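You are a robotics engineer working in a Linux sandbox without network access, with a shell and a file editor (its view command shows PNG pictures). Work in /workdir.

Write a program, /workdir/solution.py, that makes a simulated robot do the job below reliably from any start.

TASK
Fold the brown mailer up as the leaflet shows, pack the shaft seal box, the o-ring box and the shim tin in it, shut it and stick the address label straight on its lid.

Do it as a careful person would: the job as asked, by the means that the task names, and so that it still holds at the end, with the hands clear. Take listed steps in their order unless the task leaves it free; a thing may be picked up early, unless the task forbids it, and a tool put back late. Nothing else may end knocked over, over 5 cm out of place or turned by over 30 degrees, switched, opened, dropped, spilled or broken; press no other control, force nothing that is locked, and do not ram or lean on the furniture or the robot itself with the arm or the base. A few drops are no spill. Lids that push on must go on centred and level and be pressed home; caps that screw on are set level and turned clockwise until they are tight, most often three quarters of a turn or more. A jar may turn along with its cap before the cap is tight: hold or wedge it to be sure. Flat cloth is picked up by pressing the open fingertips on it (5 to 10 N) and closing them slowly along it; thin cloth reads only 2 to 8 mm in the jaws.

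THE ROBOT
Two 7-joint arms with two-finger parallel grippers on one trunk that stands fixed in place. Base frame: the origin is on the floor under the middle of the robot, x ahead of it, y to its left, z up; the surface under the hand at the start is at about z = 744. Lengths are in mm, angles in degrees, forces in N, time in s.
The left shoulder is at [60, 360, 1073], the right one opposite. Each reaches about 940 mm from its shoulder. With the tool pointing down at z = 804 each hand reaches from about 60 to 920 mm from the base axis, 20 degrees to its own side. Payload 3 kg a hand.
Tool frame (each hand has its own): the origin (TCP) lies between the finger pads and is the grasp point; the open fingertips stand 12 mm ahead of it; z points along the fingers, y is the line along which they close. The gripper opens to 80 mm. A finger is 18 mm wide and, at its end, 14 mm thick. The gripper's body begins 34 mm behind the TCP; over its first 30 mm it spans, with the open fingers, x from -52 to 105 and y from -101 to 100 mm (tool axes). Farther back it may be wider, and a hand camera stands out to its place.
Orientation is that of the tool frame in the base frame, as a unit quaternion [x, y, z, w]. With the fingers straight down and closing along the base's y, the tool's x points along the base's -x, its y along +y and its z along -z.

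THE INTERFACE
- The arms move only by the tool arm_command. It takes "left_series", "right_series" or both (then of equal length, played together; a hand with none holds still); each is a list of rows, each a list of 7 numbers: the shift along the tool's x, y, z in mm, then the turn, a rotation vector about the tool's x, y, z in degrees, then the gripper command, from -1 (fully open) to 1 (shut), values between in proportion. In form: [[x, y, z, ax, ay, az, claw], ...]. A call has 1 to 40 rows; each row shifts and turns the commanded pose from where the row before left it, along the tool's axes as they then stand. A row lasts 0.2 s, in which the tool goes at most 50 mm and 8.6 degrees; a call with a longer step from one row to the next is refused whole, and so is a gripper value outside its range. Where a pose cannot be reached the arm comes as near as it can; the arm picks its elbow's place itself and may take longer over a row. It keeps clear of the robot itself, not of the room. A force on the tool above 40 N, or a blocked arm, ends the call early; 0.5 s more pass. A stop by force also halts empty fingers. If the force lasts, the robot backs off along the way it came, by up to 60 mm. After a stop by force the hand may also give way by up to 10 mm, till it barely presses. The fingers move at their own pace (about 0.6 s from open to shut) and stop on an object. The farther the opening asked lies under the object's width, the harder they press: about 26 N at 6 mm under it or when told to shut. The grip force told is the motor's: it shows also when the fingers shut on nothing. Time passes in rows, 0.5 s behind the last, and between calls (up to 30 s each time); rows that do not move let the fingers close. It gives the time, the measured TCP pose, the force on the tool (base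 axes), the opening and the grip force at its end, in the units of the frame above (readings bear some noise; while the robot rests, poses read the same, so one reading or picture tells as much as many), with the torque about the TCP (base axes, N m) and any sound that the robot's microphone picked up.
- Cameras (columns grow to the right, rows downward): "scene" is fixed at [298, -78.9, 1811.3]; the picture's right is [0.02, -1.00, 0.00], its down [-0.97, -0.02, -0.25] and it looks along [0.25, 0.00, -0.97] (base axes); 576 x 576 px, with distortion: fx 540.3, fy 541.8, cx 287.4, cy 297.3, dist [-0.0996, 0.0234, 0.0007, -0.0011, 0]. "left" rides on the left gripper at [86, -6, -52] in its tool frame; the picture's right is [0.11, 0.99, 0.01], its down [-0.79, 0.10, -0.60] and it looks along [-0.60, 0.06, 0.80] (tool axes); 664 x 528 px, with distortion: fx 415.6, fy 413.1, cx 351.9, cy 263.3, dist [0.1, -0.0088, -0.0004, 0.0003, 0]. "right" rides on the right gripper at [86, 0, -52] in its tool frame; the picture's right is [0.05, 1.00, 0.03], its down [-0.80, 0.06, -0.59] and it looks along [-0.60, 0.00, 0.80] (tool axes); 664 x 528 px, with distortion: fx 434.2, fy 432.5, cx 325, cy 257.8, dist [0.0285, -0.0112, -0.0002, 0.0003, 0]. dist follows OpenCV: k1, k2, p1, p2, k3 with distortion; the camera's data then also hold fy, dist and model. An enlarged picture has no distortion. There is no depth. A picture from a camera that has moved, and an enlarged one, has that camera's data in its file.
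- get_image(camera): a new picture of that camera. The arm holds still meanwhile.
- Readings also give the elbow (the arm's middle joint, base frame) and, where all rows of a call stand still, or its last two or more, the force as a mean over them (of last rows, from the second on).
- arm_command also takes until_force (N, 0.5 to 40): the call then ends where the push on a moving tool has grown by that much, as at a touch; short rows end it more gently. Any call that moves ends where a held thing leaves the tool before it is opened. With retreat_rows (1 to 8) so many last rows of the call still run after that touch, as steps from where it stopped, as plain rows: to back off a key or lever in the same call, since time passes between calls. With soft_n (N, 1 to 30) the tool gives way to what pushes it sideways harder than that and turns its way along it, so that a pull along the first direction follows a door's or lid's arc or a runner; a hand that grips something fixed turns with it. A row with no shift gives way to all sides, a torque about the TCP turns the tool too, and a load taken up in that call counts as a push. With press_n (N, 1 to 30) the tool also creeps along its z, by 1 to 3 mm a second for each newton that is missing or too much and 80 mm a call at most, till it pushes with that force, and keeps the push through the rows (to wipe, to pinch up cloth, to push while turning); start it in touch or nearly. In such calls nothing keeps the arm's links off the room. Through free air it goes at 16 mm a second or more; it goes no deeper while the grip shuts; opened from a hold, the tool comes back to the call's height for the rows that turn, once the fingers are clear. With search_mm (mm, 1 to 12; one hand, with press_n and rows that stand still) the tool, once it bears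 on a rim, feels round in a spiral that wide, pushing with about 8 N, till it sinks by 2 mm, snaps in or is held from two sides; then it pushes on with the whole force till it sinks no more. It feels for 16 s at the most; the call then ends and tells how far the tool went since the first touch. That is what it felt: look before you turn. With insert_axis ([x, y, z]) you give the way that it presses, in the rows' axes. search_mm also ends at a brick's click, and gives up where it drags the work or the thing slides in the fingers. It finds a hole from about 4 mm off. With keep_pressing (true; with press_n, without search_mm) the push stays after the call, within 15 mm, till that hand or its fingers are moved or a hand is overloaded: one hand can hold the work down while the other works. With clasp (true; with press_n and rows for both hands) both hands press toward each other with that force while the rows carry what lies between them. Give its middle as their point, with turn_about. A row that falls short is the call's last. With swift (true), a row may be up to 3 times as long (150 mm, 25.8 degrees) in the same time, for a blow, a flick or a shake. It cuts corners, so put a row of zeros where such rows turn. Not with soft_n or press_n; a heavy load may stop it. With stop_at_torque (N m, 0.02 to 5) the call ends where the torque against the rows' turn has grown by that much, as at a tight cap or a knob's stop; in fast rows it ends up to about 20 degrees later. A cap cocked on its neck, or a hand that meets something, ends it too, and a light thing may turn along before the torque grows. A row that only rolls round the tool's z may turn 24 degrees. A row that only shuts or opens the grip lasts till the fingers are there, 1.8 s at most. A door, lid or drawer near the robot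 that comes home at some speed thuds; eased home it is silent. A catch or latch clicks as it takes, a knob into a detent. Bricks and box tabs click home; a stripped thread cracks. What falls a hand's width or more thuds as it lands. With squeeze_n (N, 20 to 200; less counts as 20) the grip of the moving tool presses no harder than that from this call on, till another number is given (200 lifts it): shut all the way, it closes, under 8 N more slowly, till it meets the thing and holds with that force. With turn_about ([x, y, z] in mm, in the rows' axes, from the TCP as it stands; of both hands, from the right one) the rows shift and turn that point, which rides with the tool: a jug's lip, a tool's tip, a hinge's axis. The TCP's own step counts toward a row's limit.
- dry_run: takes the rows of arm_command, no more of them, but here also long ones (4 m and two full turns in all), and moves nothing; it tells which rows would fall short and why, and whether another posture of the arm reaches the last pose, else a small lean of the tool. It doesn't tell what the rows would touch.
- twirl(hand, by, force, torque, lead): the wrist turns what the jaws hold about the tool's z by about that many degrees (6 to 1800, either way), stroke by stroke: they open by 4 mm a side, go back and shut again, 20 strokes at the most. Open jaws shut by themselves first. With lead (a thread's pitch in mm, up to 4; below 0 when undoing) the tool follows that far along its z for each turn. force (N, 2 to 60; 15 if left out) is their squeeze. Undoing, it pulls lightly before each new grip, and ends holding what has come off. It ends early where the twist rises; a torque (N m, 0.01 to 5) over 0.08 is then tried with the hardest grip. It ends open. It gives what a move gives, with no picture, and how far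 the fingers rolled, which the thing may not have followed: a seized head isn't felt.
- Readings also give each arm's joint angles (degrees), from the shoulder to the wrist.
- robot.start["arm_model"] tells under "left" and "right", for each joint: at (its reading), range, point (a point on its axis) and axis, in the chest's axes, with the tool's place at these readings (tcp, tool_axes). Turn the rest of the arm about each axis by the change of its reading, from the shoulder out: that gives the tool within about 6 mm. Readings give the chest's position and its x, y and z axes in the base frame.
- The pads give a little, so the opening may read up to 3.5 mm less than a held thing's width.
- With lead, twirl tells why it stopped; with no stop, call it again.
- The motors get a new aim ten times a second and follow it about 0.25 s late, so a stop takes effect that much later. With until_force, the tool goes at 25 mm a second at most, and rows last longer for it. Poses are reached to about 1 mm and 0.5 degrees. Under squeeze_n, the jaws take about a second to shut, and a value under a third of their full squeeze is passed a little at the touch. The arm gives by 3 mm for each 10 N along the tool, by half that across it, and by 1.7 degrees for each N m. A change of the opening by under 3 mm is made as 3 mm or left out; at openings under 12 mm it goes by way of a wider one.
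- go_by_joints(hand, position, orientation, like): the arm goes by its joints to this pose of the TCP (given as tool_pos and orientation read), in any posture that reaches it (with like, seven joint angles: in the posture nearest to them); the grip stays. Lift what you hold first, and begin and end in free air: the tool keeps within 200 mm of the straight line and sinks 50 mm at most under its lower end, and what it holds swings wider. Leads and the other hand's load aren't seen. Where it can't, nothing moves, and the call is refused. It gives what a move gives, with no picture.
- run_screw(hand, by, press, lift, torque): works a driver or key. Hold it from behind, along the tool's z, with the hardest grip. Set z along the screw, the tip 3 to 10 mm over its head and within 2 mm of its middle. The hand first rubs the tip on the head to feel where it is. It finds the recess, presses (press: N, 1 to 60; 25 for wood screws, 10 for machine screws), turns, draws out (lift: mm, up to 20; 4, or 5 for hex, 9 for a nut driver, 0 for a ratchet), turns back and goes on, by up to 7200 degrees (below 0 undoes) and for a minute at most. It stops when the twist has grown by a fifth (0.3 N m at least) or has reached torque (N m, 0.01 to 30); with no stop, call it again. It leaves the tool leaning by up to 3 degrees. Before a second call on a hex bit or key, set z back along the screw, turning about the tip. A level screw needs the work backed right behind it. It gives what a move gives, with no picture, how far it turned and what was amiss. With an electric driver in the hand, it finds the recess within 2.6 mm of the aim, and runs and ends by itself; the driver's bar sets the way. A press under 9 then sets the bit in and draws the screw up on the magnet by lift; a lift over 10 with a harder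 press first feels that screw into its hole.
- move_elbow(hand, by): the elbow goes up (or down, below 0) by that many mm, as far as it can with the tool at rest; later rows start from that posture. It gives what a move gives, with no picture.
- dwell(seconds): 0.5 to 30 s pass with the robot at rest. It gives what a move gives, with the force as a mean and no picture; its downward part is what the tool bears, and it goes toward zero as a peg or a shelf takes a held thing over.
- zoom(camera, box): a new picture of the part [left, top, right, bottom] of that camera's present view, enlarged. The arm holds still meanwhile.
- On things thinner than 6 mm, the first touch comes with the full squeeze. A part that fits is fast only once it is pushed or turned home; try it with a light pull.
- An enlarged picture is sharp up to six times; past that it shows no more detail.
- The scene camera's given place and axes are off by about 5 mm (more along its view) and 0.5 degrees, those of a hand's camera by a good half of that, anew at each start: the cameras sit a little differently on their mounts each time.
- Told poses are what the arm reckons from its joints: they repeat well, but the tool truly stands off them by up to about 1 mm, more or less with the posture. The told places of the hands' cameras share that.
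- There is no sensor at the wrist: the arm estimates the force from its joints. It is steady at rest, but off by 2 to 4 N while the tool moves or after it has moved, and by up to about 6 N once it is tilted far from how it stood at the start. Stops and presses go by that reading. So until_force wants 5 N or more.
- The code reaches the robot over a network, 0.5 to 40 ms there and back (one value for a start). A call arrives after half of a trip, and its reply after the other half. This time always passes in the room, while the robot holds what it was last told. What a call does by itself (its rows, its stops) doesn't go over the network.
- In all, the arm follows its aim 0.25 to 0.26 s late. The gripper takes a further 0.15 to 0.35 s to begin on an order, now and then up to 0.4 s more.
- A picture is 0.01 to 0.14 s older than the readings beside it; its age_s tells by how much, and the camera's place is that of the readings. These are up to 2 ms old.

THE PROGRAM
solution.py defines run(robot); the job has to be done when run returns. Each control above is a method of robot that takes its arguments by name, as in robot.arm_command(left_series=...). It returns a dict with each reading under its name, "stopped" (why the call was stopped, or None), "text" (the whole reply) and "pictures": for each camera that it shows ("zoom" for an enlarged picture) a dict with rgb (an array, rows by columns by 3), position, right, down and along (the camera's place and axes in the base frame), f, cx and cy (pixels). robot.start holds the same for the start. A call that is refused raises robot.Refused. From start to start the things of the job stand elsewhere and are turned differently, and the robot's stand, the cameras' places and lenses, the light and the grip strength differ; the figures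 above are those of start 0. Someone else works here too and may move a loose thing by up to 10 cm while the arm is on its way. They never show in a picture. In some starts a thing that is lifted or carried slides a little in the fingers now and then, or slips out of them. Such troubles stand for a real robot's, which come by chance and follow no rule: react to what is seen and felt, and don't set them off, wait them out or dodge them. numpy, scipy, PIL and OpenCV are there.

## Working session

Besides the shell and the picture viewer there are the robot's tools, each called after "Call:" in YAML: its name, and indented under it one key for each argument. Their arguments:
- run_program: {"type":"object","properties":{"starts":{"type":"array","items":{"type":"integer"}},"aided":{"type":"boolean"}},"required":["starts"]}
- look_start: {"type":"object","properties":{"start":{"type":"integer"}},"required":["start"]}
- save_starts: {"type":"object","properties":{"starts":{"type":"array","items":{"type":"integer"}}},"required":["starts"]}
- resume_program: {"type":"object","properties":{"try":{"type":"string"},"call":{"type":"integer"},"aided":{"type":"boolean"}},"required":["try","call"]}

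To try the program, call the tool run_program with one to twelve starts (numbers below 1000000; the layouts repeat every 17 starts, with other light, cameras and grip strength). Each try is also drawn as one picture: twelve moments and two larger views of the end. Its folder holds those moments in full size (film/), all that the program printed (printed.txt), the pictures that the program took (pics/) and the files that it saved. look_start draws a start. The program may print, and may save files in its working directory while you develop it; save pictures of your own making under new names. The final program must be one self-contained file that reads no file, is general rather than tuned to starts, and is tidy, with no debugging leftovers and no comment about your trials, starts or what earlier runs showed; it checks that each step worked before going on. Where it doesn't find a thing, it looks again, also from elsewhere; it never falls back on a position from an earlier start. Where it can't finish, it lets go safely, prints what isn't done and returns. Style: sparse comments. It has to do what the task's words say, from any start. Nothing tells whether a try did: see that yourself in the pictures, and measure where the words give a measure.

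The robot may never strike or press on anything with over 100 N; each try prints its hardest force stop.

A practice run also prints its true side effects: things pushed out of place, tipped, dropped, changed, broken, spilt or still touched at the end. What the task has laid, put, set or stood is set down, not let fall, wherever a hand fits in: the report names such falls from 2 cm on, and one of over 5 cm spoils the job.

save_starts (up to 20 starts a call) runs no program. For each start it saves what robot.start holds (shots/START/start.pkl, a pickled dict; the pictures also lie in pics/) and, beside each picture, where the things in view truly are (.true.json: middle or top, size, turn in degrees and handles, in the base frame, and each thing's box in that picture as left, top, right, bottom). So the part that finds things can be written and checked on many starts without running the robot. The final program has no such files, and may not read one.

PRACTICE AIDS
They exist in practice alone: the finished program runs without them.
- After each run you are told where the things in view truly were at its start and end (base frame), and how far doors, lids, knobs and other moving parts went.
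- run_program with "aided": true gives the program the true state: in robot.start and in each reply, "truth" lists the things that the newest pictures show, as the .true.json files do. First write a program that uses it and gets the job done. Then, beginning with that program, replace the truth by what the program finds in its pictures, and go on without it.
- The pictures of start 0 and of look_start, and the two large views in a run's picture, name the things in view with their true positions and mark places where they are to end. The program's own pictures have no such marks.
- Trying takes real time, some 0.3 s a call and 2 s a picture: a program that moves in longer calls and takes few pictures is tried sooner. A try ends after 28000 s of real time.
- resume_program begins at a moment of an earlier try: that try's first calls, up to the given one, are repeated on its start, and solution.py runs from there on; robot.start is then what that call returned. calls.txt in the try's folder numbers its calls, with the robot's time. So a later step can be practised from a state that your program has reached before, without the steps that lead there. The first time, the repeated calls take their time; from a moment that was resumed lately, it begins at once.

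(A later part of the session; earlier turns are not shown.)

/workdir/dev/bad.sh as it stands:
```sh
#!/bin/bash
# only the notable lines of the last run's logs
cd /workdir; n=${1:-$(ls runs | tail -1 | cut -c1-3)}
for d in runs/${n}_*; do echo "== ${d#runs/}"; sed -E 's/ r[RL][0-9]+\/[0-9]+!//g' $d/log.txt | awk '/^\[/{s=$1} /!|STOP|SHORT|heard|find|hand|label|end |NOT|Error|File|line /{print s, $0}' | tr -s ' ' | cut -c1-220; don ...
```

```bash
cd /workdir; ls runs | tail -15; dev/bad.sh 101 | cut -c1-200; grep -E "FAIL|HIT|miss" tmp/kall.txt | head -20; wc -l tmp/kall.txt
```

```text
095_start150
095_start151
095_start152
101_start137
101_start140
101_start148
101_start153
101_start156
101_start157
101_start160
101_start161
101_start163
101_start164
101_start166
101_start168
== 101_start137
[12] #638 in hand [ 1.3 2.8 0.4 -0.7 -42.3] 0.94 86 -1 10
[13] label [ 17.6 0.2 -179.7] [18.7 0.2 0. ]
[13] end #687 t1016 cpu 66 real 1811
== 101_start140
[2] #134 STOP row 21 (left hand): 42 N 
[12] #591 in hand [ 0.8 4.4 0.4 -0.9 -42.5] 0.86 87 -1 0
[12] #594 look 0.90 T90/96!
[13] label [ 18.9 -0.2 -179.3] [19.4 0.7 0. ]
[13] end #642 t992 cpu 68 real 1688
== 101_start148
[12] #585 in hand [ 0.5 2.1 0.2 -0.8 -43.1] 0.95 84 -1 35
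[13] label [ 19.3 -0.2 -179.8] [18.9 -0.3 0. ]
[13] end #628 t955 cpu 67 real 1639
== 101_start153
[4] #328 !! the side wall did not come up
[12] #604 in hand [ 0.2 2.7 0.3 0.1 -43.2] 0.83 86 1 0
[13] label [ 19.6 -1.7 -179.2] [20.9 -0.6 0. ]
[13] end #651 t957 cpu 69 real 1649
== 101_start156
[1] #105 STOP row 22 (left hand): 40 N 
[1] #127 STOP row 9 (left hand): 55 N 
[11] #677 STOP row 5 (right hand): the held thing left the tool
[12] #713 in hand [ 1.2 0.8 0.1 -0.1 -44.3] 0.90 87 -1 0
[13] label [ 19.8 -0.3 -179.1] [18.7 0.5 1. ]
[13] end #762 t1150 cpu 80 real 1846
== 101_start157
[0] #49 find shaft seal box 1.0 err (3,0,-0,-0) size (-2,-1,-0)
[2] #131 STOP row 22 (left hand): 40 N 
[8] #469 heard thud
[8] #469 STOP row 8 (left hand): the held thing left the tool
[8] #473 find o-ring box 0 
[8] #476 !! the o-ring box is not in the mailer
[8] #486 find o-ring box 0 
[12] #627 in hand [ -0.1 4.7 0.4 0.2 -43. ] 0.85 87 -1 0
[13] label [ 21.8 -2. -179.7] [22.1 -1.3 0. ]
[13] end #677 t1034 cpu 73 real 1779
== 101_start160
[10] #520 !! the shim tin is not gripped put_in
[12] #608 in hand [ -1.1 2. 0.4 -0. -42.8] 0.89 87 1 0
[13] label [ 19.1 -0.9 179.4] [19.2 1. -1. ]
[13] end #656 t967 cpu 62 real 1660
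== 101_start161
[0] #51 find o-ring box 0 
[0] #51 find shim tin 0 
[1] #113 STOP row 3 (left hand): 40 N 
[12] #668 in hand [ -0.3 -1.1 0.2 -0. -43.8] 0.80 86 -1 0
[12] #671 look 0.82 T82/88!
[13] label [ 19.2 -1.7 -179.7] [19.9 -1.7 0. ]
[13] end #712 t1058 cpu 70 real 1837
== 101_start163
[0] #48 find o-ring box 1.0 err (1,-0,-0,0) size (-2,-3,-1)
[12] #556 in hand [ 0.8 -1.9 0. -0.1 -44.5] 0.84 86 -1 0
[13] label [ 18.8 -1.1 179.9] [18.7 0.2 0. ]
[13] end #605 t917 cpu 58 real 1613
== 101_start164
[0] #41 find o-ring box 1.0 err (-0,-2,-0,1) size (-4,-3,-1)
[7] #385 STOP row 1 (left hand): the held thing left the tool
[7] #387 !! the shaft seal box slipped out take clear_for make_room
[7] #395 find shaft seal box 0 
[7] #406 find shaft seal box 0 
[12] #581 in hand [ 1.5 -0.2 0.1 0.4 -44.2] 0.84 86 -1 0
[13] label [ 18.5 -2.4 179.9] [20.2 -1.5 0. ]
[13] end #629 t954 cpu 60 real 1710
== 101_start166
[0] #50 find o-ring box 1.0 err (2,0,0,0) size (-2,-4,1)
[1] #110 STOP row 4 (left hand): 40 N 
[12] #561 in hand [ 0.1 -0.7 0. -0.5 -42.9] 0.98 87 1 0
[13] label [ 20.2 -1. -179.6] [19.9 -0.2 0. ]
[13] end #609 t949 cpu 62 real 1617
== 101_start168
[0] #49 find o-ring box 1.0 err (-2,2,0,1) size (-4,-4,-0)
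[0] #49 find shaft seal box 0.7916666666666666 err (-0,2,1,-4) size (-1,-1,1)
[9] #479 heard thud
[9] #479 STOP row 6 (left hand): the held thing left the tool
[9] #484 find shaft seal box 0 
[9] #487 !! the shaft seal box is not in the mailer
[10] #549 SHORT [('left', '(-119,60,84,161,-85,60,-161)', "row 1: the arm would meet the robot's body; short by 16.0 mm and 0.0 degrees)")]
[10] #549 !! a pose was out of reach put_in bring go move <lambda>
[10] #556 SHORT [('left', '(-119,58,83,161,-85,58,-161)', "row 1: the arm would meet the robot's body; short by 9.0 mm and 0.0 degrees)")]
[10] #556 !! a pose was out of reach set_down go move <lambda>
[10] #589 STOP row 1 (left hand): the held thing left the tool
[10] #589 SHORT [('left', '(-119,61,83,161,-87,60,-161)', "row 1: the arm would meet the robot's body; short by 14.0 mm and 0.0 degrees)")]
[10] #595 find shim tin 0 
[10] #598 !! the shim tin is not in the mailer
[10] #621 STOP row 2 (left hand): 115 N 
[12] #707 in hand [ -1.4 2.1 0.5 0.4 -41.8] 0.87 87 1 0
[12] #710 look 0.84 T84/88!
[13] label [ 19.8 0.9 -179.8] [20.1 1.6 0. ]
[13] end #753 t1149 cpu 89 real 1799
    HIT-1(10,196) ('wing', -1) b12 l(-77,-57,101)>(-293,68,322).4.5.6.7.8a.9a.10a.11.12.13
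    miss7 r (106,21,31) cam(-2,-9) z(-1,5) q(10,52,36,102,-93,33,119) r4 feeder13l(-63,-61,63)r(214,-10,38) .4.5.6.7.8a
    HIT-0(12,197) ('wing', -1) b12 l(-85,-59,101)>(-294,59,322).4.5.6.7.8a.9a.10a.11.12.13
    miss10 r (106,21,31) cam(-2,-9) z(-1,5) q(10,52,36,103,-93,33,119) r-0 feeder13l(-68,-61,63)r(214,-10,38) .4.5.6.7.8a
    miss15 r (106,21,31) cam(-2,-9) z(-1,5) q(14,50,32,103,-90,30,119).4.5.6.7.8a
    HIT-0(10,197) ('wing', -1) b12 l(-81,-57,101)>(-294,60,322).4.5.6.7.8a.9a.10a.11.12.13
    miss9 r (106,21,31) cam(-2,-9) z(-1,5) q(11,52,35,103,-92,32,119) r3 feeder13l(-66,-57,63)r(214,-10,38) .4.5.6.7.8a
95 tmp/kall.txt
```

```bash
cd /workdir; cat dev/mv.sh; cat dev/bad.sh; wc -l src/*
```

```text
#!/bin/bash
awk -v a=$2 -v b=$3 '{n=substr($1,2)+0; if(n>=a&&n<=b)print}' /workdir/runs/$1/moves.txt | sed 's/-0\b/0/g' | cut -c1-200
#!/bin/bash
# only the notable lines of the last run's logs
cd /workdir; n=${1:-$(ls runs | tail -1 | cut -c1-3)}
for d in runs/${n}_*; do echo "== ${d#runs/}"; sed -E 's/ r[RL][0-9]+\/[0-9]+!//g' $d/log.txt | awk '/^\[/{s=$1} /!|STOP|SHORT|heard|find|hand|label|end |NOT|Error|File|line /{print s, $0}' | tr -s ' ' | cut -c1-220; done
  211 src/a_geom.py
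  295 src/b_arms.py
  240 src/c_vision.py
  361 src/d_scripts.py
  502 src/e_bench.py
  394 src/f_job.py
 2003 total
```

```bash
cd /workdir; dev/mv.sh 101_start168 535 630; cat runs/101_start168/log.txt | tail -60 | cut -c1-200
```

```text
#535  L(-250,-14,310) f(0,2,-1) g63 j30 r(284,-17,311) f(1,0,1) g80 j32 M(1,-1,0)/0 t0 
#536  L(-230,-46,310) f(0,-1,-1) g63 j21 r(284,-17,311) f(1,1,1) g80 j32 M(1,-1,0)/0 t0 
#537  L(-216,-86,236) f(1,0,-2) g63 j4 r(284,-17,311) f(1,0,1) g80 j32 M(1,-1,0)/0 t0 
#538 move_elbow L(-216,-86,236) f(1,0,-1) g63 j3 r(284,-17,311) f(0,0,0) g80 j32 M(1,-1,0)/0 t0 
#539  L(-217,-126,88) f(0,0,-1) g63 j-12 r(284,-17,311) f(0,0,0) g80 j32 M(1,-1,0)/0 t0 
#540 move_elbow L(-216,-126,87) f(0,-1,-1) g63 j-12 r(284,-17,311) f(0,0,0) g80 j32 M(1,-1,0)/0 t0 
#541 move_elbow L(-216,-126,87) f(0,-1,-1) g63 j-12 r(284,-17,311) f(0,0,0) g80 j32 M(1,-1,0)/0 t0 
#542  L(-217,-126,27) f(2,0,-1) g63 j0 r(284,-17,311) f(0,1,0) g80 j32 M(1,-1,0)/0 t0 
#543 move_elbow L(-217,-127,27) f(2,0,-1) g63 j7 r(284,-17,311) f(0,0,1) g80 j32 M(1,-1,0)/0 t0 
#544  L(-217,-126,7) f(2,0,1) g63 j11 r(284,-17,311) f(0,0,1) g80 j32 M(1,-1,0)/0 t0 
#545  L(-217,-126,7) f(2,0,1) g46 j11 r(284,-17,311) f(0,0,1) g80 j32 M(1,-1,0)/0 t0 
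#546  L(-216,-127,37) f(1,0,-2) g46 j5 r(284,-17,311) f(-1,0,0) g80 j32 M(1,-1,0)/0 t0 
#547  L(-216,-126,62) f(1,0,-3) g46 j1 r(284,-17,311) f(-1,-1,1) g80 j32 M(1,-1,0)/0 t0 
#548 move_elbow L(-216,-126,62) f(0,0,-2) g46 j3 r(284,-17,311) f(-1,-1,0) g80 j32 M(1,-1,0)/0 t0 
#549  L(-216,-126,71) f(1,-1,-2) g46 j2 r(284,-17,311) f(0,-1,1) g80 j32 M(1,-1,0)/0 t0 
#550  L(-217,-127,17) f(1,0,0) g46 j8 r(284,-17,311) f(0,0,1) g80 j32 M(1,-1,0)/0 t0 
#551 move_elbow L(-217,-127,18) f(1,0,-2) g46 j8 r(284,-17,311) f(0,1,1) g80 j32 M(1,-1,0)/0 t0 
#552  L(-217,-126,8) f(1,0,-1) g46 j10 r(284,-17,311) f(0,1,1) g80 j32 M(1,-1,0)/0 t0 
#553  L(-217,-126,8) f(1,0,0) g55 j10 r(284,-17,311) f(0,1,1) g80 j32 M(1,-1,0)/0 t0 
#554  L(-217,-127,55) f(1,1,-2) g55 j2 r(284,-17,311) f(0,0,1) g80 j32 M(1,-1,0)/0 t0 
#555 move_elbow L(-218,-127,54) f(1,1,-1) g55 j3 r(284,-17,311) f(0,0,1) g80 j32 M(1,-1,0)/0 t0 
#556  L(-217,-127,69) f(1,0,-1) g55 j2 r(284,-17,311) f(0,0,1) g80 j32 M(1,-1,0)/0 t0 
#557  L(-285,-17,311) f(1,0,-2) g80 j38 r(284,-17,311) f(-1,0,0) g80 j32 M(1,-1,0)/0 t0 
#558 move_elbow L(-285,-17,310) f(1,0,0) g80 j34 r(283,-17,311) f(-1,0,0) g80 j32 M(1,-1,0)/0 t0 
#559  l(-284,-17,311) f(2,1,0) g80 j34 R(284,-17,311) f(-1,0,0) g80 j32 M(1,-1,0)/0 t0 
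#563  l(-285,-17,311) f(2,1,0) g80 j34 R(284,-17,311) f(-1,0,0) g80 j32 M(1,0,0)/0 t0 
#564  L(-272,21,311) f(1,1,-2) g80 j35 r(284,-17,311) f(-1,-1,1) g80 j32 M(1,0,0)/0 t0 
#565  L(-251,-14,310) f(1,0,-1) g80 j30 r(284,-17,312) f(-1,-1,1) g80 j32 M(1,0,0)/0 t0 
#566  L(-230,-47,310) f(0,1,-1) g80 j21 r(284,-17,311) f(-1,0,0) g80 j32 M(1,0,0)/0 t0 
#567  L(-217,-86,235) f(1,1,-1) g80 j4 r(284,-17,311) f(-1,0,1) g80 j32 M(1,0,0)/0 t0 
#568 move_elbow L(-217,-86,236) f(0,0,-1) g80 j2 r(284,-17,311) f(-1,0,1) g80 j32 M(1,0,0)/0 t0 
#569  L(-217,-126,87) f(-1,0,0) g80 j-12 r(284,-17,311) f(-1,-1,1) g80 j32 M(1,0,0)/0 t0 
#570 move_elbow L(-217,-126,87) f(-1,0,-1) g80 j-12 r(284,-17,311) f(-1,-1,1) g80 j32 M(1,0,0)/0 t0 
#572 go_by_joints L(-285,-18,310) f(0,1,-2) g80 j34 r(284,-17,311) f(0,-1,0) g80 j32 M(1,0,0)/0 t0 
#573  L(-272,21,311) f(1,2,-1) g63 j35 r(284,-17,311) f(0,0,0) g80 j32 M(1,0,0)/0 t0 
#574  L(-267,15,311) f(-1,1,-2) g63 j34 r(284,-17,311) f(0,0,0) g80 j32 M(1,0,0)/0 t0 
#575  L(-252,-14,310) f(1,2,0) g63 j30 r(284,-17,311) f(0,0,-1) g80 j32 M(1,0,0)/0 t0 
#576  L(-232,-47,310) f(0,1,-1) g63 j21 r(284,-17,311) f(0,-1,0) g80 j32 M(1,0,0)/0 t0 
#577  L(-218,-86,235) f(2,0,0) g63 j3 r(284,-17,311) f(0,-1,0) g80 j32 M(1,0,0)/0 t0 
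#578 move_elbow L(-219,-86,236) f(2,-1,-1) g63 j2 r(284,-17,311) f(0,-1,0) g80 j32 M(1,0,0)/0 t0 
#579  L(-219,-126,87) f(0,0,0) g63 j-12 r(284,-17,312) f(0,-2,0) g80 j32 M(1,0,0)/0 t0 
#580 move_elbow L(-219,-126,87) f(1,0,0) g63 j-12 r(284,-17,311) f(0,-2,0) g80 j32 M(1,0,0)/0 t0 
#581 move_elbow L(-219,-126,87) f(1,0,0) g63 j-12 r(284,-17,311) f(0,-2,0) g80 j32 M(1,0,0)/0 t0 
#582  L(-219,-126,27) f(1,0,0) g63 j0 r(284,-17,311) f(0,-2,0) g80 j32 M(1,0,0)/0 t0 
#583 move_elbow L(-219,-126,27) f(2,0,-2) g63 j7 r(284,-17,311) f(0,-2,0) g80 j32 M(1,0,0)/0 t0 
#584  L(-219,-126,7) f(0,0,0) g63 j11 r(284,-17,311) f(0,-2,0) g80 j32 M(1,0,0)/0 t0 
#585  L(-219,-126,7) f(0,0,0) g46 j11 r(284,-17,311) f(0,-2,0) g80 j32 M(1,0,0)/0 t0 
#586  L(-219,-126,37) f(0,-1,-2) g46 j5 r(284,-17,311) f(0,-2,0) g80 j32 M(1,0,0)/0 t0 
#587  L(-219,-126,62) f(1,0,-3) g46 j1 r(284,-17,311) f(0,-1,0) g80 j32 M(1,0,0)/0 t0 
#588 move_elbow L(-219,-126,62) f(1,0,-2) g23 j3 r(284,-17,311) f(0,-2,-1) g80 j32 M(1,0,0)/0 t0 
#589  L(-219,-126,68) f(1,-1,-3) g5 j2 r(284,-17,311) f(0,-2,-1) g80 j32 M(1,0,0)/0 t0 
#590  L(-94,-41,69) f(1,0,0) g0 j20 R(285,-16,310) f(1,-1,-1) g80 j32 M(1,0,0)/0 t0 
#591 move_elbow L(-93,-41,69) f(1,0,0) g0 j27 r(285,-16,310) f(1,-1,-1) g80 j32 M(1,0,0)/0 t0 
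#592  L(-27,-18,61) f(1,-2,-2) g0 j39 R(285,-16,310) f(0,0,-1) g80 j32 M(1,0,0)/0 t0 
#593  L(-27,-18,61) f(1,-2,-2) g8 j39 r(284,-17,310) f(0,0,-1) g80 j32 M(1,0,0)/0 t0 
#594  L(0,19,132) f(0,-2,-2) g80 j48 r(284,-17,310) f(0,-1,-1) g80 j32 M(1,0,0)/0 t0 
#599  L(-167,-2,215) f(2,-1,0) g80 j36 r(285,-16,310) f(0,0,0) g80 j32 M(1,-1,0)/0 t0 
#600  L(-214,-9,239) f(2,0,-2) g80 j29 r(285,-17,310) f(0,0,0) g80 j32 M(1,-1,0)/0 t0 
#601  L(-237,-11,252) f(2,-1,-2) g80 j25 r(285,-16,310) f(0,0,1) g80 j32 M(1,-1,0)/0 t0 
#602 move_elbow L(-238,-11,252) f(2,0,-3) g80 j34 r(285,-16,310) f(1,1,0) g80 j33 M(1,-1,0)/0 t0 
#603  L(-262,-15,264) f(2,0,-2) g80 j30 r(284,-16,310) f(1,1,1) g80 j32 M(1,-1,0)/0 t0 
#604  L(-284,-18,277) f(1,0,-2) g80 j27 r(285,-16,310) f(1,2,0) g80 j33 M(1,-1,0)/0 t0 
#605  l(-285,-18,276) f(1,0,-1) g80 j27 R(285,-16,310) f(0,1,0) g80 j33 M(1,-1,0)/0 t0 
#609  l(-285,-18,276) f(1,0,-1) g80 j27 R(285,-15,310) f(1,1,0) g80 j33 M(1,0,0)/0 t0 
#610  L(-264,6,276) f(1,0,0) g80 j26 r(285,-16,310) f(0,0,0) g80 j33 M(1,0,0)/0 t0 
#611  L(-248,-21,275) f(0,-1,0) g80 j23 r(285,-16,310) f(0,0,0) g80 j33 M(1,0,0)/0 t0 
#612 move_elbow L(-248,-21,276) f(1,0,0) g80 j36 r(286,-16,310) f(0,0,-1) g80 j33 M(1,0,0)/0 t0 
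#613  L(-231,-48,276) f(0,1,-1) g80 j18 r(286,-16,310) f(1,0,0) g80 j33 M(1,0,0)/0 t0 
#614 move_elbow L(-231,-48,275) f(1,0,-2) g80 j21 r(285,-16,310) f(0,0,0) g80 j33 M(1,0,0)/0 t0 
#615  L(-219,-87,201) f(0,1,-1) g80 j3 r(285,-16,310) f(1,1,1) g80 j33 M(1,0,0)/0 t0 
#616 move_elbow L(-218,-87,201) f(1,-1,-1) g80 j2 r(285,-16,310) f(1,0,0) g80 j33 M(1,0,0)/0 t0 
#617  L(-218,-126,52) f(0,2,0) g80 j3 r(286,-16,310) f(1,0,0) g80 j33 M(1,0,0)/0 t0 
#618 move_elbow L(-219,-126,53) f(1,0,-1) g80 j4 r(286,-16,310) f(1,0,0) g80 j33 M(1,0,0)/0 t0 
#620  L(-218,-127,53) f(0,0,-1) g62 j3 r(285,-16,310) f(0,0,0) g80 j33 M(1,0,0)/0 t0 
#621  L(-218,-127,-2) f(0,-1,1) g62 j9 r(285,-16,310) f(0,0,0) g80 j33 M(1,0,0)/0 t0 
#622 move_elbow L(-218,-127,-2) f(1,-1,-1) g62 j12 r(286,-16,310) f(0,-1,0) g80 j33 M(1,0,0)/0 t0 
#623  L(-218,-127,28) f(0,0,0) g62 j6 R(285,-16,310) f(0,-1,1) g80 j33 M(1,0,0)/0 t0 
#624  L(-217,-128,7) f(1,0,-1) g62 j10 r(285,-16,310) f(0,-1,1) g80 j33 M(1,0,0)/0 t0 
#625  L(-218,-128,7) f(1,0,-1) g46 j10 r(285,-16,310) f(0,-1,1) g80 j33 M(1,0,0)/0 t0 
#626  L(-218,-128,37) f(0,0,-2) g46 j4 r(285,-16,310) f(0,0,1) g80 j33 M(1,0,0)/0 t0 
#627 move_elbow L(-218,-128,37) f(0,-1,0) g46 j5 r(285,-16,310) f(-1,-1,1) g80 j33 M(1,0,0)/0 t0 
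#628  L(-140,-57,109) f(0,0,-2) g46 j5 r(285,-16,310) f(0,0,0) g80 j32 M(1,0,0)/0 t0 
#629 move_elbow L(-140,-57,110) f(0,-1,-2) g46 j18 r(285,-16,310) f(0,0,0) g80 j32 M(1,0,0)/0 t0 
#630  L(-121,-51,107) f(0,-1,-1) g46 j19 r(285,-16,310) f(0,0,0) g80 j32 M(1,0,0)/0 t0 
  #94 look 0.97 moved(-2,-1,1) F74
[2] #97 t155 
  #97 route (447,59,-84) -> (447,59,-84)
  #130 look 0.94 moved(1,-3,-0) B46
  #152 look 0.97 F74 B89 L5
[3] #155 t256 
  #155 route (445,58,-84) -> (470,40,-90)
  #166 look 0.94 moved(1,3,0)
  #172 route (473,39,-90) -> (530,190,-90)
  #179 aside shaft seal box (616,369,80) -> (380,580,80)
  #191 look 0.97 F75/74
  #199 look 0.96 moved(-2,0,-0)
  #230 look 0.93 moved(-3,-0,0) B87/88 L5/4 T6 feR84/84 beR84
  #242 look 0.93 sR48
  #271 look 0.99 sR90/90
[4] #274 t441 
  #274 route (530,195,-90) -> (500,130,-105)
  #285 look 0.92 moved(-0,3,0)
  #313 look 0.92 B89/90 L-12/-13 T4 feL84/86 beL84
  #327 look 0.93 sL48
  #349 look 0.96 sL90/90
[5] #352 t559 
  #352 route (504,130,-105) -> (504,130,-105)
  #378 look 0.96 L-68 T79
[6] #381 t602 
  #381 route (504,131,-105) -> (504,131,-105)
  #404 look 0.98 L-71 wL88/87
[7] #407 t641 
  #407 route (504,132,-105) -> (500,220,-90)
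  #418 look 0.99 ERR[ 1.2 -1.2  0.3] t1 moved(-2,2,-0)
  #442 look 0.99 L-72 wR88/88
[8] #445 t695 
[9] #470 t721 
  #479 heard thud
  #479 STOP row 6 (left hand): the held thing left the tool
While packing, the shaft seal box slipped out
  #484 find shaft seal box 0 
  #487 !! the shaft seal box is not in the mailer
[10] #523 t786 
  #549 SHORT [('left', '(-119,60,84,161,-85,60,-161)', "row 1: the arm would meet the robot's body; short by 16.0 mm and 0.0 degrees)")]
  #549 !! a pose was out of reach put_in bring go move <lambda>
  #556 SHORT [('left', '(-119,58,83,161,-85,58,-161)', "row 1: the arm would meet the robot's body; short by 9.0 mm and 0.0 degrees)")]
  #556 !! a pose was out of reach set_down go move <lambda>
  #589 STOP row 1 (left hand): the held thing left the tool
  #589 SHORT [('left', '(-119,61,83,161,-87,60,-161)', "row 1: the arm would meet the robot's body; short by 14.0 mm and 0.0 degrees)")]
While packing, the shim tin slipped out
  #595 find shim tin 0 
  #598 !! the shim tin is not in the mailer
  #621 STOP row 2 (left hand): 115 N 
[11] #646 t996 
  #646 route (503,223,-90) -> (500,220,-120)
  #686 look 0.99,0.99,0.67,0.99 moved(3,0,-1) L91 T83
[12] #689 t1061 
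  #707 in hand [ -1.4   2.1   0.5   0.4 -41.8] 0.87 87 1 0
  #710 look 0.84 T84/88!
[13] #721 t1111 
  #745 look 0.99 moved(0,-2,-0)
  #751 on lid [  19.9    0.8 -180.    -1.9] 1.00 192
  label [  19.8    0.9 -179.8] [20.1  1.6  0. ]
end #753 t1149 cpu 89 real 1799
```

```bash
cd /workdir; cat src/b_arms.py
```

```text
# ---------------------------------------------------------------- the arms

HAND_BALLS = np.array([(0, y, -56, 22) for y in np.linspace(-81, 81, 7)]
                      + [(0, y, -76, 29) for y in np.linspace(-72, 72, 5)]
                      + [(97, -5, -62, 22), (97, 5, -62, 22), (60, 0, -84, 14), (-38, 0, -64, 21), (0, 0, -135, 48)])
FINGER_BALLS = np.array([(0, s * y, z, r) for s in (1, -1) for y, z, r in ((8, 3, 9), (10, -10, 11), (12, -25, 13))])


def hand_balls(tools, gap):
    balls = np.vstack([FINGER_BALLS + np.sign(FINGER_BALLS) * [0, gap / 2, 0, 0], HAND_BALLS])
    centres = balls[:, :3] @ tools[:, :3, :3].transpose(0, 2, 1) + tools[:, None, :3, 3]
    return np.dstack([centres, np.tile(balls[:, 3], (len(tools), 1))])


def clearance(balls, body):
    """For each set of balls (x, y, z, radius), its distance from a list of placed slabs."""
    least = np.full(len(balls), 999.0)
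    for slab, T in body:
        least = np.minimum(least, (slab.distance(apply(inv(T), balls[..., :3])) - balls[..., 3]).min(1))
    return least


def apart(a, b):
    squares = ((a[..., :3] ** 2).sum(-1)[:, :, None] + (b[..., :3] ** 2).sum(-1)[:, None]
               - 2 * a[..., :3] @ b[..., :3].transpose(0, 2, 1))
    return (np.sqrt(squares.clip(0)) - a[:, :, None, 3] - b[:, None, :, 3]).min((1, 2))


class Chain:
    """One arm's kinematics, for many postures at once."""

    EASY = np.array([-18, 50, 57, 128, -65, 50, 10.0])
    PULL = np.array([0.05, 0.4, 0.4, 0.05, 0.3, 0.2, 0.03])
    ROOMY = np.array([16, 34, 16, 16, 16, 18, 16])

    def __init__(self, start, name):
        model = start["arm_model"][name]
        chest = pose(start["chest position"], Rotation.from_matrix(np.transpose(start["chest axes"])).as_matrix())
        self.zero = np.array(model["at"])
        self.low, self.high = np.transpose(model["range"])
        self.least = np.maximum(self.low, [-180, 0, -180, 42, -180, 0, -165])  # shoulder, elbow and wrist flip over
        self.most = self.high - [0, 0, 0, 12, 0, 0, 0]  # the forearm nears the shoulder before the elbow's stop
        self.points, self.axes = apply(chest, model["point"]), unit(model["axis"]) @ chest[:3, :3].T
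        self.tool = chest @ pose(model["tcp"], Rotation.from_matrix(np.transpose(model["tool_axes"])).as_matrix())
        self.shoulder = self.balls(self.EASY[None], 0)[:, len(HAND_BALLS) + len(FINGER_BALLS):][:, :3]

    def forward(self, q):
        turns = Rotation.from_rotvec(((q - self.zero)[..., None] * self.axes).reshape(-1, 3), degrees=True)
        turns = turns.as_matrix().reshape(-1, 7, 3, 3)
        T, points, axes = np.tile(np.eye(4), (len(q), 1, 1)), [], []
        for j in range(7):
            points.append(T[:, :3, :3] @ self.points[j] + T[:, :3, 3])
            axes.append(T[:, :3, :3] @ self.axes[j])
            T[:, :3, :3] = T[:, :3, :3] @ turns[:, j]
            T[:, :3, 3] = points[j] - T[:, :3, :3] @ self.points[j]
        return T @ self.tool, np.stack(points, 1), np.stack(axes, 1)

    def solve(self, goals, q=None, rounds=45):
        """Joint angles for the poses, and by how much they miss. Many rounds also ease the posture."""
        goals = np.asarray(goals)
        q = np.tile(self.EASY if q is None else q, (len(goals), 1))
        for left in range(rounds, 0, -1):
            T, points, axes = self.forward(q)
            twist = Rotation.from_matrix(goals[:, :3, :3] @ T[:, :3, :3].transpose(0, 2, 1)).as_rotvec()
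            error = np.c_[(goals[:, :3, 3] - T[:, :3, 3]) / 300, twist][..., None]
            Jt = np.dstack([np.cross(axes, T[:, None, :3, 3] - points) / 300, axes])
            J = Jt.transpose(0, 2, 1)
            ease = self.PULL * (self.EASY - q) + 4 * (q.clip(self.least + 22, self.high - 22) - q)
            ease = np.radians(ease)[..., None] * 0.2 * (left > 6)
            change = np.degrees(ease + Jt @ np.linalg.solve(J @ Jt + 1e-3 * np.eye(6), error - J @ ease))[..., 0]
            q = (q + change * 20 / np.abs(change).max(1, keepdims=True).clip(20)).clip(self.low, self.high)
        return q, 300 * np.linalg.norm(error, axis=(1, 2))

    def follow(self, q, path):
        """Joint angles along the path, by how much they miss, and the rows at which the elbow has to swing."""
        angles, misses, pauses, limits = [], [], [], self.ROOMY
        for row, T in enumerate(path):
            (q,), (miss,) = self.solve([T], q, 3)
            cramped = self.margins(q) < limits
            if cramped.any():
                (eased,), (error,) = self.solve([T], q, 30)
                if (self.margins(eased) - self.margins(q))[cramped].max() > 3:
                    q, miss = eased, error
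                    pauses.append(row)
                limits = np.minimum(self.ROOMY, self.margins(q) - 2)
            angles.append(q)
            misses.append(miss)
        return np.array(angles), np.array(misses), pauses

    def curve(self, q, a, b):
        """Poses between a, which is near the posture q, and b as the joints turn evenly."""
        ends = self.solve([a], q, 6)[0][0], self.solve([b], rounds=20)[0][0]
        return self.forward(np.linspace(*ends, 6)[1:-1])[0]

    def margins(self, q):
        return np.minimum(q - self.least, self.most - q) * [1, 1, 1, 2, 1, 1, 1]

    def slack(self, q):
        return self.margins(q).min(-1)

    def balls(self, q, gap, tools=None):
        T, P, A = self.forward(q)
        T = T if tools is None else np.asarray(tools)
        z = T[:, :3, 2]
        forearm = A[:, 4] * np.sign((A[:, 4] * (P[:, 4] - P[:, 3])).sum(1, keepdims=True))
        links = ((P[:, 0] - 200 * Z, P[:, 0], 70, 3), (P[:, 1], P[:, 2], 66, 5), (P[:, 3], P[:, 3], 68, 1),
                 (P[:, 4] - 384 * forearm, P[:, 4], 60, 8), (P[:, 4] - 30 * A[:, 5], P[:, 4] + 30 * A[:, 5], 60, 2),
                 (T[:, :3, 3] - 242 * z, T[:, :3, 3] - 162 * z, 50, 3))
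        arm = [np.dstack([np.linspace(a, b, n, axis=1), np.full((len(q), n), r)]) for a, b, r, n in links]
        return np.concatenate([hand_balls(T, gap)] + arm, 1)


class Arms:
    """Moves the hands along poses, clear of each other and of the hard things in `fixtures`."""

    def __init__(self, robot):
        self.robot, self.reading = robot, robot.start
        self.chain = {h: Chain(robot.start, h) for h in HANDS}
        self.aim = {h: self.at(h) for h in HANDS}
        self.gap = {h: min(self.width(h), 80) for h in HANDS}
        self.fixtures = {"stand": (block(330, 1000, -60, 0, 50), pose(self.chain["left"].points[0] * Z - 333 * Z))}
        self.table = 760
        self.heard = ""

    def at(self, h):
        return pose(self.reading[h + "_tool_pos"], Rotation.from_quat(self.reading[h + "_orientation"]).as_matrix())

    def joints(self, h):
        return np.array(self.reading[h + "_joint angles"], float)

    def width(self, h):
        return self.reading[h + "_grip_width"]

    def balls(self, h):
        return self.chain[h].balls(self.joints(h)[None], self.width(h), [self.at(h)])

    def room(self, h, balls, body):
        return np.minimum(apart(balls, self.balls(OTHER[h])), clearance(balls, [*self.fixtures.values(), *body]))

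    def sweep(self, paths):
        """Each arm's balls along the paths, and the room left at each step."""
        balls = {h: self.balls(h) for h in HANDS}
        for h, path in paths.items():
            balls[h] = self.chain[h].balls(self.chain[h].follow(self.joints(h), path)[0], self.gap[h], path)
        room = apart(*balls.values())
        for h in paths:
            room = np.minimum(room, clearance(balls[h], self.fixtures.values()))
        return balls, room

    def split(self, ways, mm, deg):
        """Cuts ways of equal length into rows, the hands keeping time."""
        paths = {h: [self.aim[h]] for h in ways}
        count = len(next(iter(ways.values())))
        for i, (far, wide) in enumerate(zip(np.broadcast_to(mm, count), np.broadcast_to(deg, count))):
            steps = {h: np.concatenate(step(paths[h][-1], ways[h][i])) for h in ways}
            n = int(1 + max(max(np.linalg.norm(d[:3]) / far, np.linalg.norm(d[3:]) / wide) for d in steps.values()))
            for h, path in paths.items():
                path += [path[-1] @ nudge(steps[h] * (k + 1) / n) for k in range(n)]
        return {h: path[1:] for h, path in paths.items()}

    def move(self, ways, mm=45, deg=8, gap=None, rest=0, **options):
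        if gap is not None:
            self.gap.update({h: float(np.clip(gap, 0, 80)) for h in ways})
        paths = self.split(ways, mm, deg)
        balls, room = self.sweep({h: [self.aim[h]] + path for h, path in paths.items()})
        require(room.min() > min(-12, room[0] - 4), "an arm has no room to move")
        low = np.min([(balls[h][..., 2] - balls[h][..., 3]).min(1) for h in paths], 0) - self.table
        tight = (np.minimum(room[1:], room[:-1]) < 35) | (low[1:] < 12)
        paths = self.split(paths, np.where(tight, 16, 49), np.where(tight, 4.1, 8.5))
        paths = {h: path + path[-1:] * rest for h, path in paths.items()}
        intended, stops = dict(self.aim), 0
        while any(paths.values()):
            count = min([self.prepare(h, path[:40]) for h, path in paths.items()])
            done = self.play({h: path[:count] for h, path in paths.items()}, options)
            intended.update({h: path[done - 1] for h, path in paths.items() if h in ways})
            paths = {h: path[done:] for h, path in paths.items()}
            if self.reading["stopped"]:
                stops += 1
                require(stops < 4 and not re.search("other arm|outside", self.reading["stopped"]), "an arm is blocked")
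                if stops > 1 and "robot's body" in self.reading["stopped"]:
                    raise OutOfReach("an arm is too near the robot's body")
                # A stop slackens both hands: creep back to where they were, then go on.
                count = 1 + len(next(iter(paths.values())))
                pace = np.where(np.arange(count) < 3, 2.5, 49)
                paths = self.split({h: [T] + paths[h] if h in ways else [T] * count for h, T in intended.items()},
                                   pace, pace.clip(0, 8.5))

    def prepare(self, h, path):
        """Gets the elbow ready for the path and tells how many of its rows the arm can then follow."""
        _, misses, pauses = self.chain[h].follow(self.joints(h), path)
        if 0 in pauses:
            self.swing_elbow(h, path[0])
        if misses[0] > 25:
            raise OutOfReach("a pose is out of reach")
        return min([row for row in [*pauses, *np.flatnonzero(misses > 25)] if row] + [len(path)])

    def play(self, paths, options):
        """Sends one call and tells how many of its rows are done."""
        def off(h, T):
            return np.abs(np.concatenate(step(self.at(h), T))).max()

        series = {}
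        for h, path in paths.items():
            series[h + "_series"] = [np.r_[np.concatenate(step(A, B)), 1 - self.gap[h] / 40].tolist()
                                     for A, B in zip([self.aim[h]] + path, path)]
        self.note(self.robot.arm_command(**series, **options))
        if self.reading["stopped"]:
            row = re.search(r"row (\d+)", self.reading["stopped"])
            return min(max(1, int(row[1]) - 1), len(path)) if row else len(path)
        short = [h for h in paths if h + " hand out of reach" in self.reading["text"]]
        self.aim.update({h: self.at(h) if h in short else path[-1] for h, path in paths.items()})
        if any(off(h, paths[h][-1]) > 8 for h in short):
            raise OutOfReach("a pose was out of reach")
        return len(path)

    def note(self, reading):
        self.reading = reading
        self.heard += reading.get("heard") or ""
        if reading["stopped"]:
            self.aim = {h: self.at(h) for h in HANDS}

    def go(self, h, way=None, **how):
        way = self.aim[h] if way is None else way
        self.move({h: np.reshape(way, (-1, 4, 4))}, **how)

    def feel(self, tools):
        """Presses the fingertips on a surface that they should just touch, and tells how much higher it is."""
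        self.move({h: [up(T, 10)] for h, T in tools.items()}, mm=30)
        self.move({h: [up(T, -5)] for h, T in tools.items()}, mm=1.5, rest=2)
        return {h: self.at(h)[2, 3] - T[2, 3] for h, T in tools.items()}

    def choose(self, h, ways, gap, body):
        """The first way that is in reach and clear of the body, else the least bad."""
        faults = []
        for way in ways:
            path = [self.aim[h]] + self.split({h: way}, 25, 8)[h]
            q, miss, _ = self.chain[h].follow(self.joints(h), path)
            room = self.room(h, self.chain[h].balls(q, gap, path), body)
            count = 4 * np.arange(len(room))
            wanted = np.minimum(25, np.minimum(room[0] + count, room[-1] + count[::-1]) - 5)
            slack = self.chain[h].slack(q)
            lacks = ((wanted - room).max() / 4, 2 * (wanted.clip(max=2) - room).max(), (miss.max() - 5) / 3,
                     min(8, slack[0]) - slack.min())
            faults.append(np.linalg.norm(np.clip(lacks, 0, None)))
            if faults[-1] == 0:
                break
        return ways[int(np.argmin(faults))]

    def swing_elbow(self, h, T):
        """Moves the elbow up or down to where it is best for the nearby pose T."""
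        chain = self.chain[h]
        postures = np.vstack([chain.solve([T], self.joints(h), rounds)[0] for rounds in (4, 8, 45)])
        start, first, end = chain.forward(postures)[1][:, 3, 2]
        worthwhile = np.abs(postures[2] - postures[0]).max() > min(chain.slack(postures[0]) - 12, 14)
        if worthwhile and (first - start) * (end - start) > 0:
            with suppress(self.robot.Refused):
                self.note(self.robot.move_elbow(hand=h, by=float(end - start)))

    def unwind(self, h, T, body, stretch=0):
        """Goes by the joints to the easiest posture at the pose T, if that is a change and safe; tells if it did."""
        chain, now = self.chain[h], self.joints(h)
        (easy,), (miss,) = chain.solve([T])
        if miss > 2 or chain.slack(easy) < 4 or np.abs(easy - now).max() < 25:
            return False
        # An elbow that is stretched on the way keeps the hand high.
        postures = np.array([q - stretch * np.eye(7)[3] for q in (now, easy) if stretch] + [easy])
        balls = chain.balls(np.vstack(np.linspace([now, *postures[:-1]], postures, 15, axis=1)), self.gap[h])
        room = self.room(h, balls, body).clip(max=(balls[..., 2] - balls[..., 3]).min(1) - self.table)
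        if room.min() < (0 if stretch else min(20, room[0] - 2)):
            return False
        for q, tool in zip(postures, [*chain.forward(postures)[0][:-1], T]):
            try:
                self.note(self.robot.go_by_joints(hand=h, position=tool[:3, 3].tolist(), like=q.tolist(),
                                                  orientation=Rotation.from_matrix(tool[:3, :3]).as_quat().tolist()))
            except self.robot.Refused:
                return False
            require(not self.reading["stopped"], "an arm was stopped")
            self.aim[h] = tool
        return True

    def strain(self, tools, gaps):
        """How awkward each set of hand poses is (0 is easy, 20 is hardly possible), and the arms' balls."""
        cost, balls = 0, {}
        for h, poses in tools.items():
            q, miss = self.chain[h].solve(poses, rounds=30)
            balls[h] = self.chain[h].balls(q, gaps[h], poses)
            cost += ((20 - self.chain[h].slack(q)).clip(0) / 3) ** 2 + 10 * (miss - 1).clip(0, 10)
            room = clearance(balls[h], self.fixtures.values())
            cost += ((30 - room).clip(0) / 6) ** 2 + 4 * (4 - room).clip(0)
            cost += ((75 - apart(balls[h], self.chain[OTHER[h]].shoulder)).clip(0) / 6) ** 2
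        if len(balls) > 1:
            cost += ((20 - apart(*balls.values())).clip(0) / 6) ** 2
        return cost, np.concatenate(list(balls.values()), 1)
```

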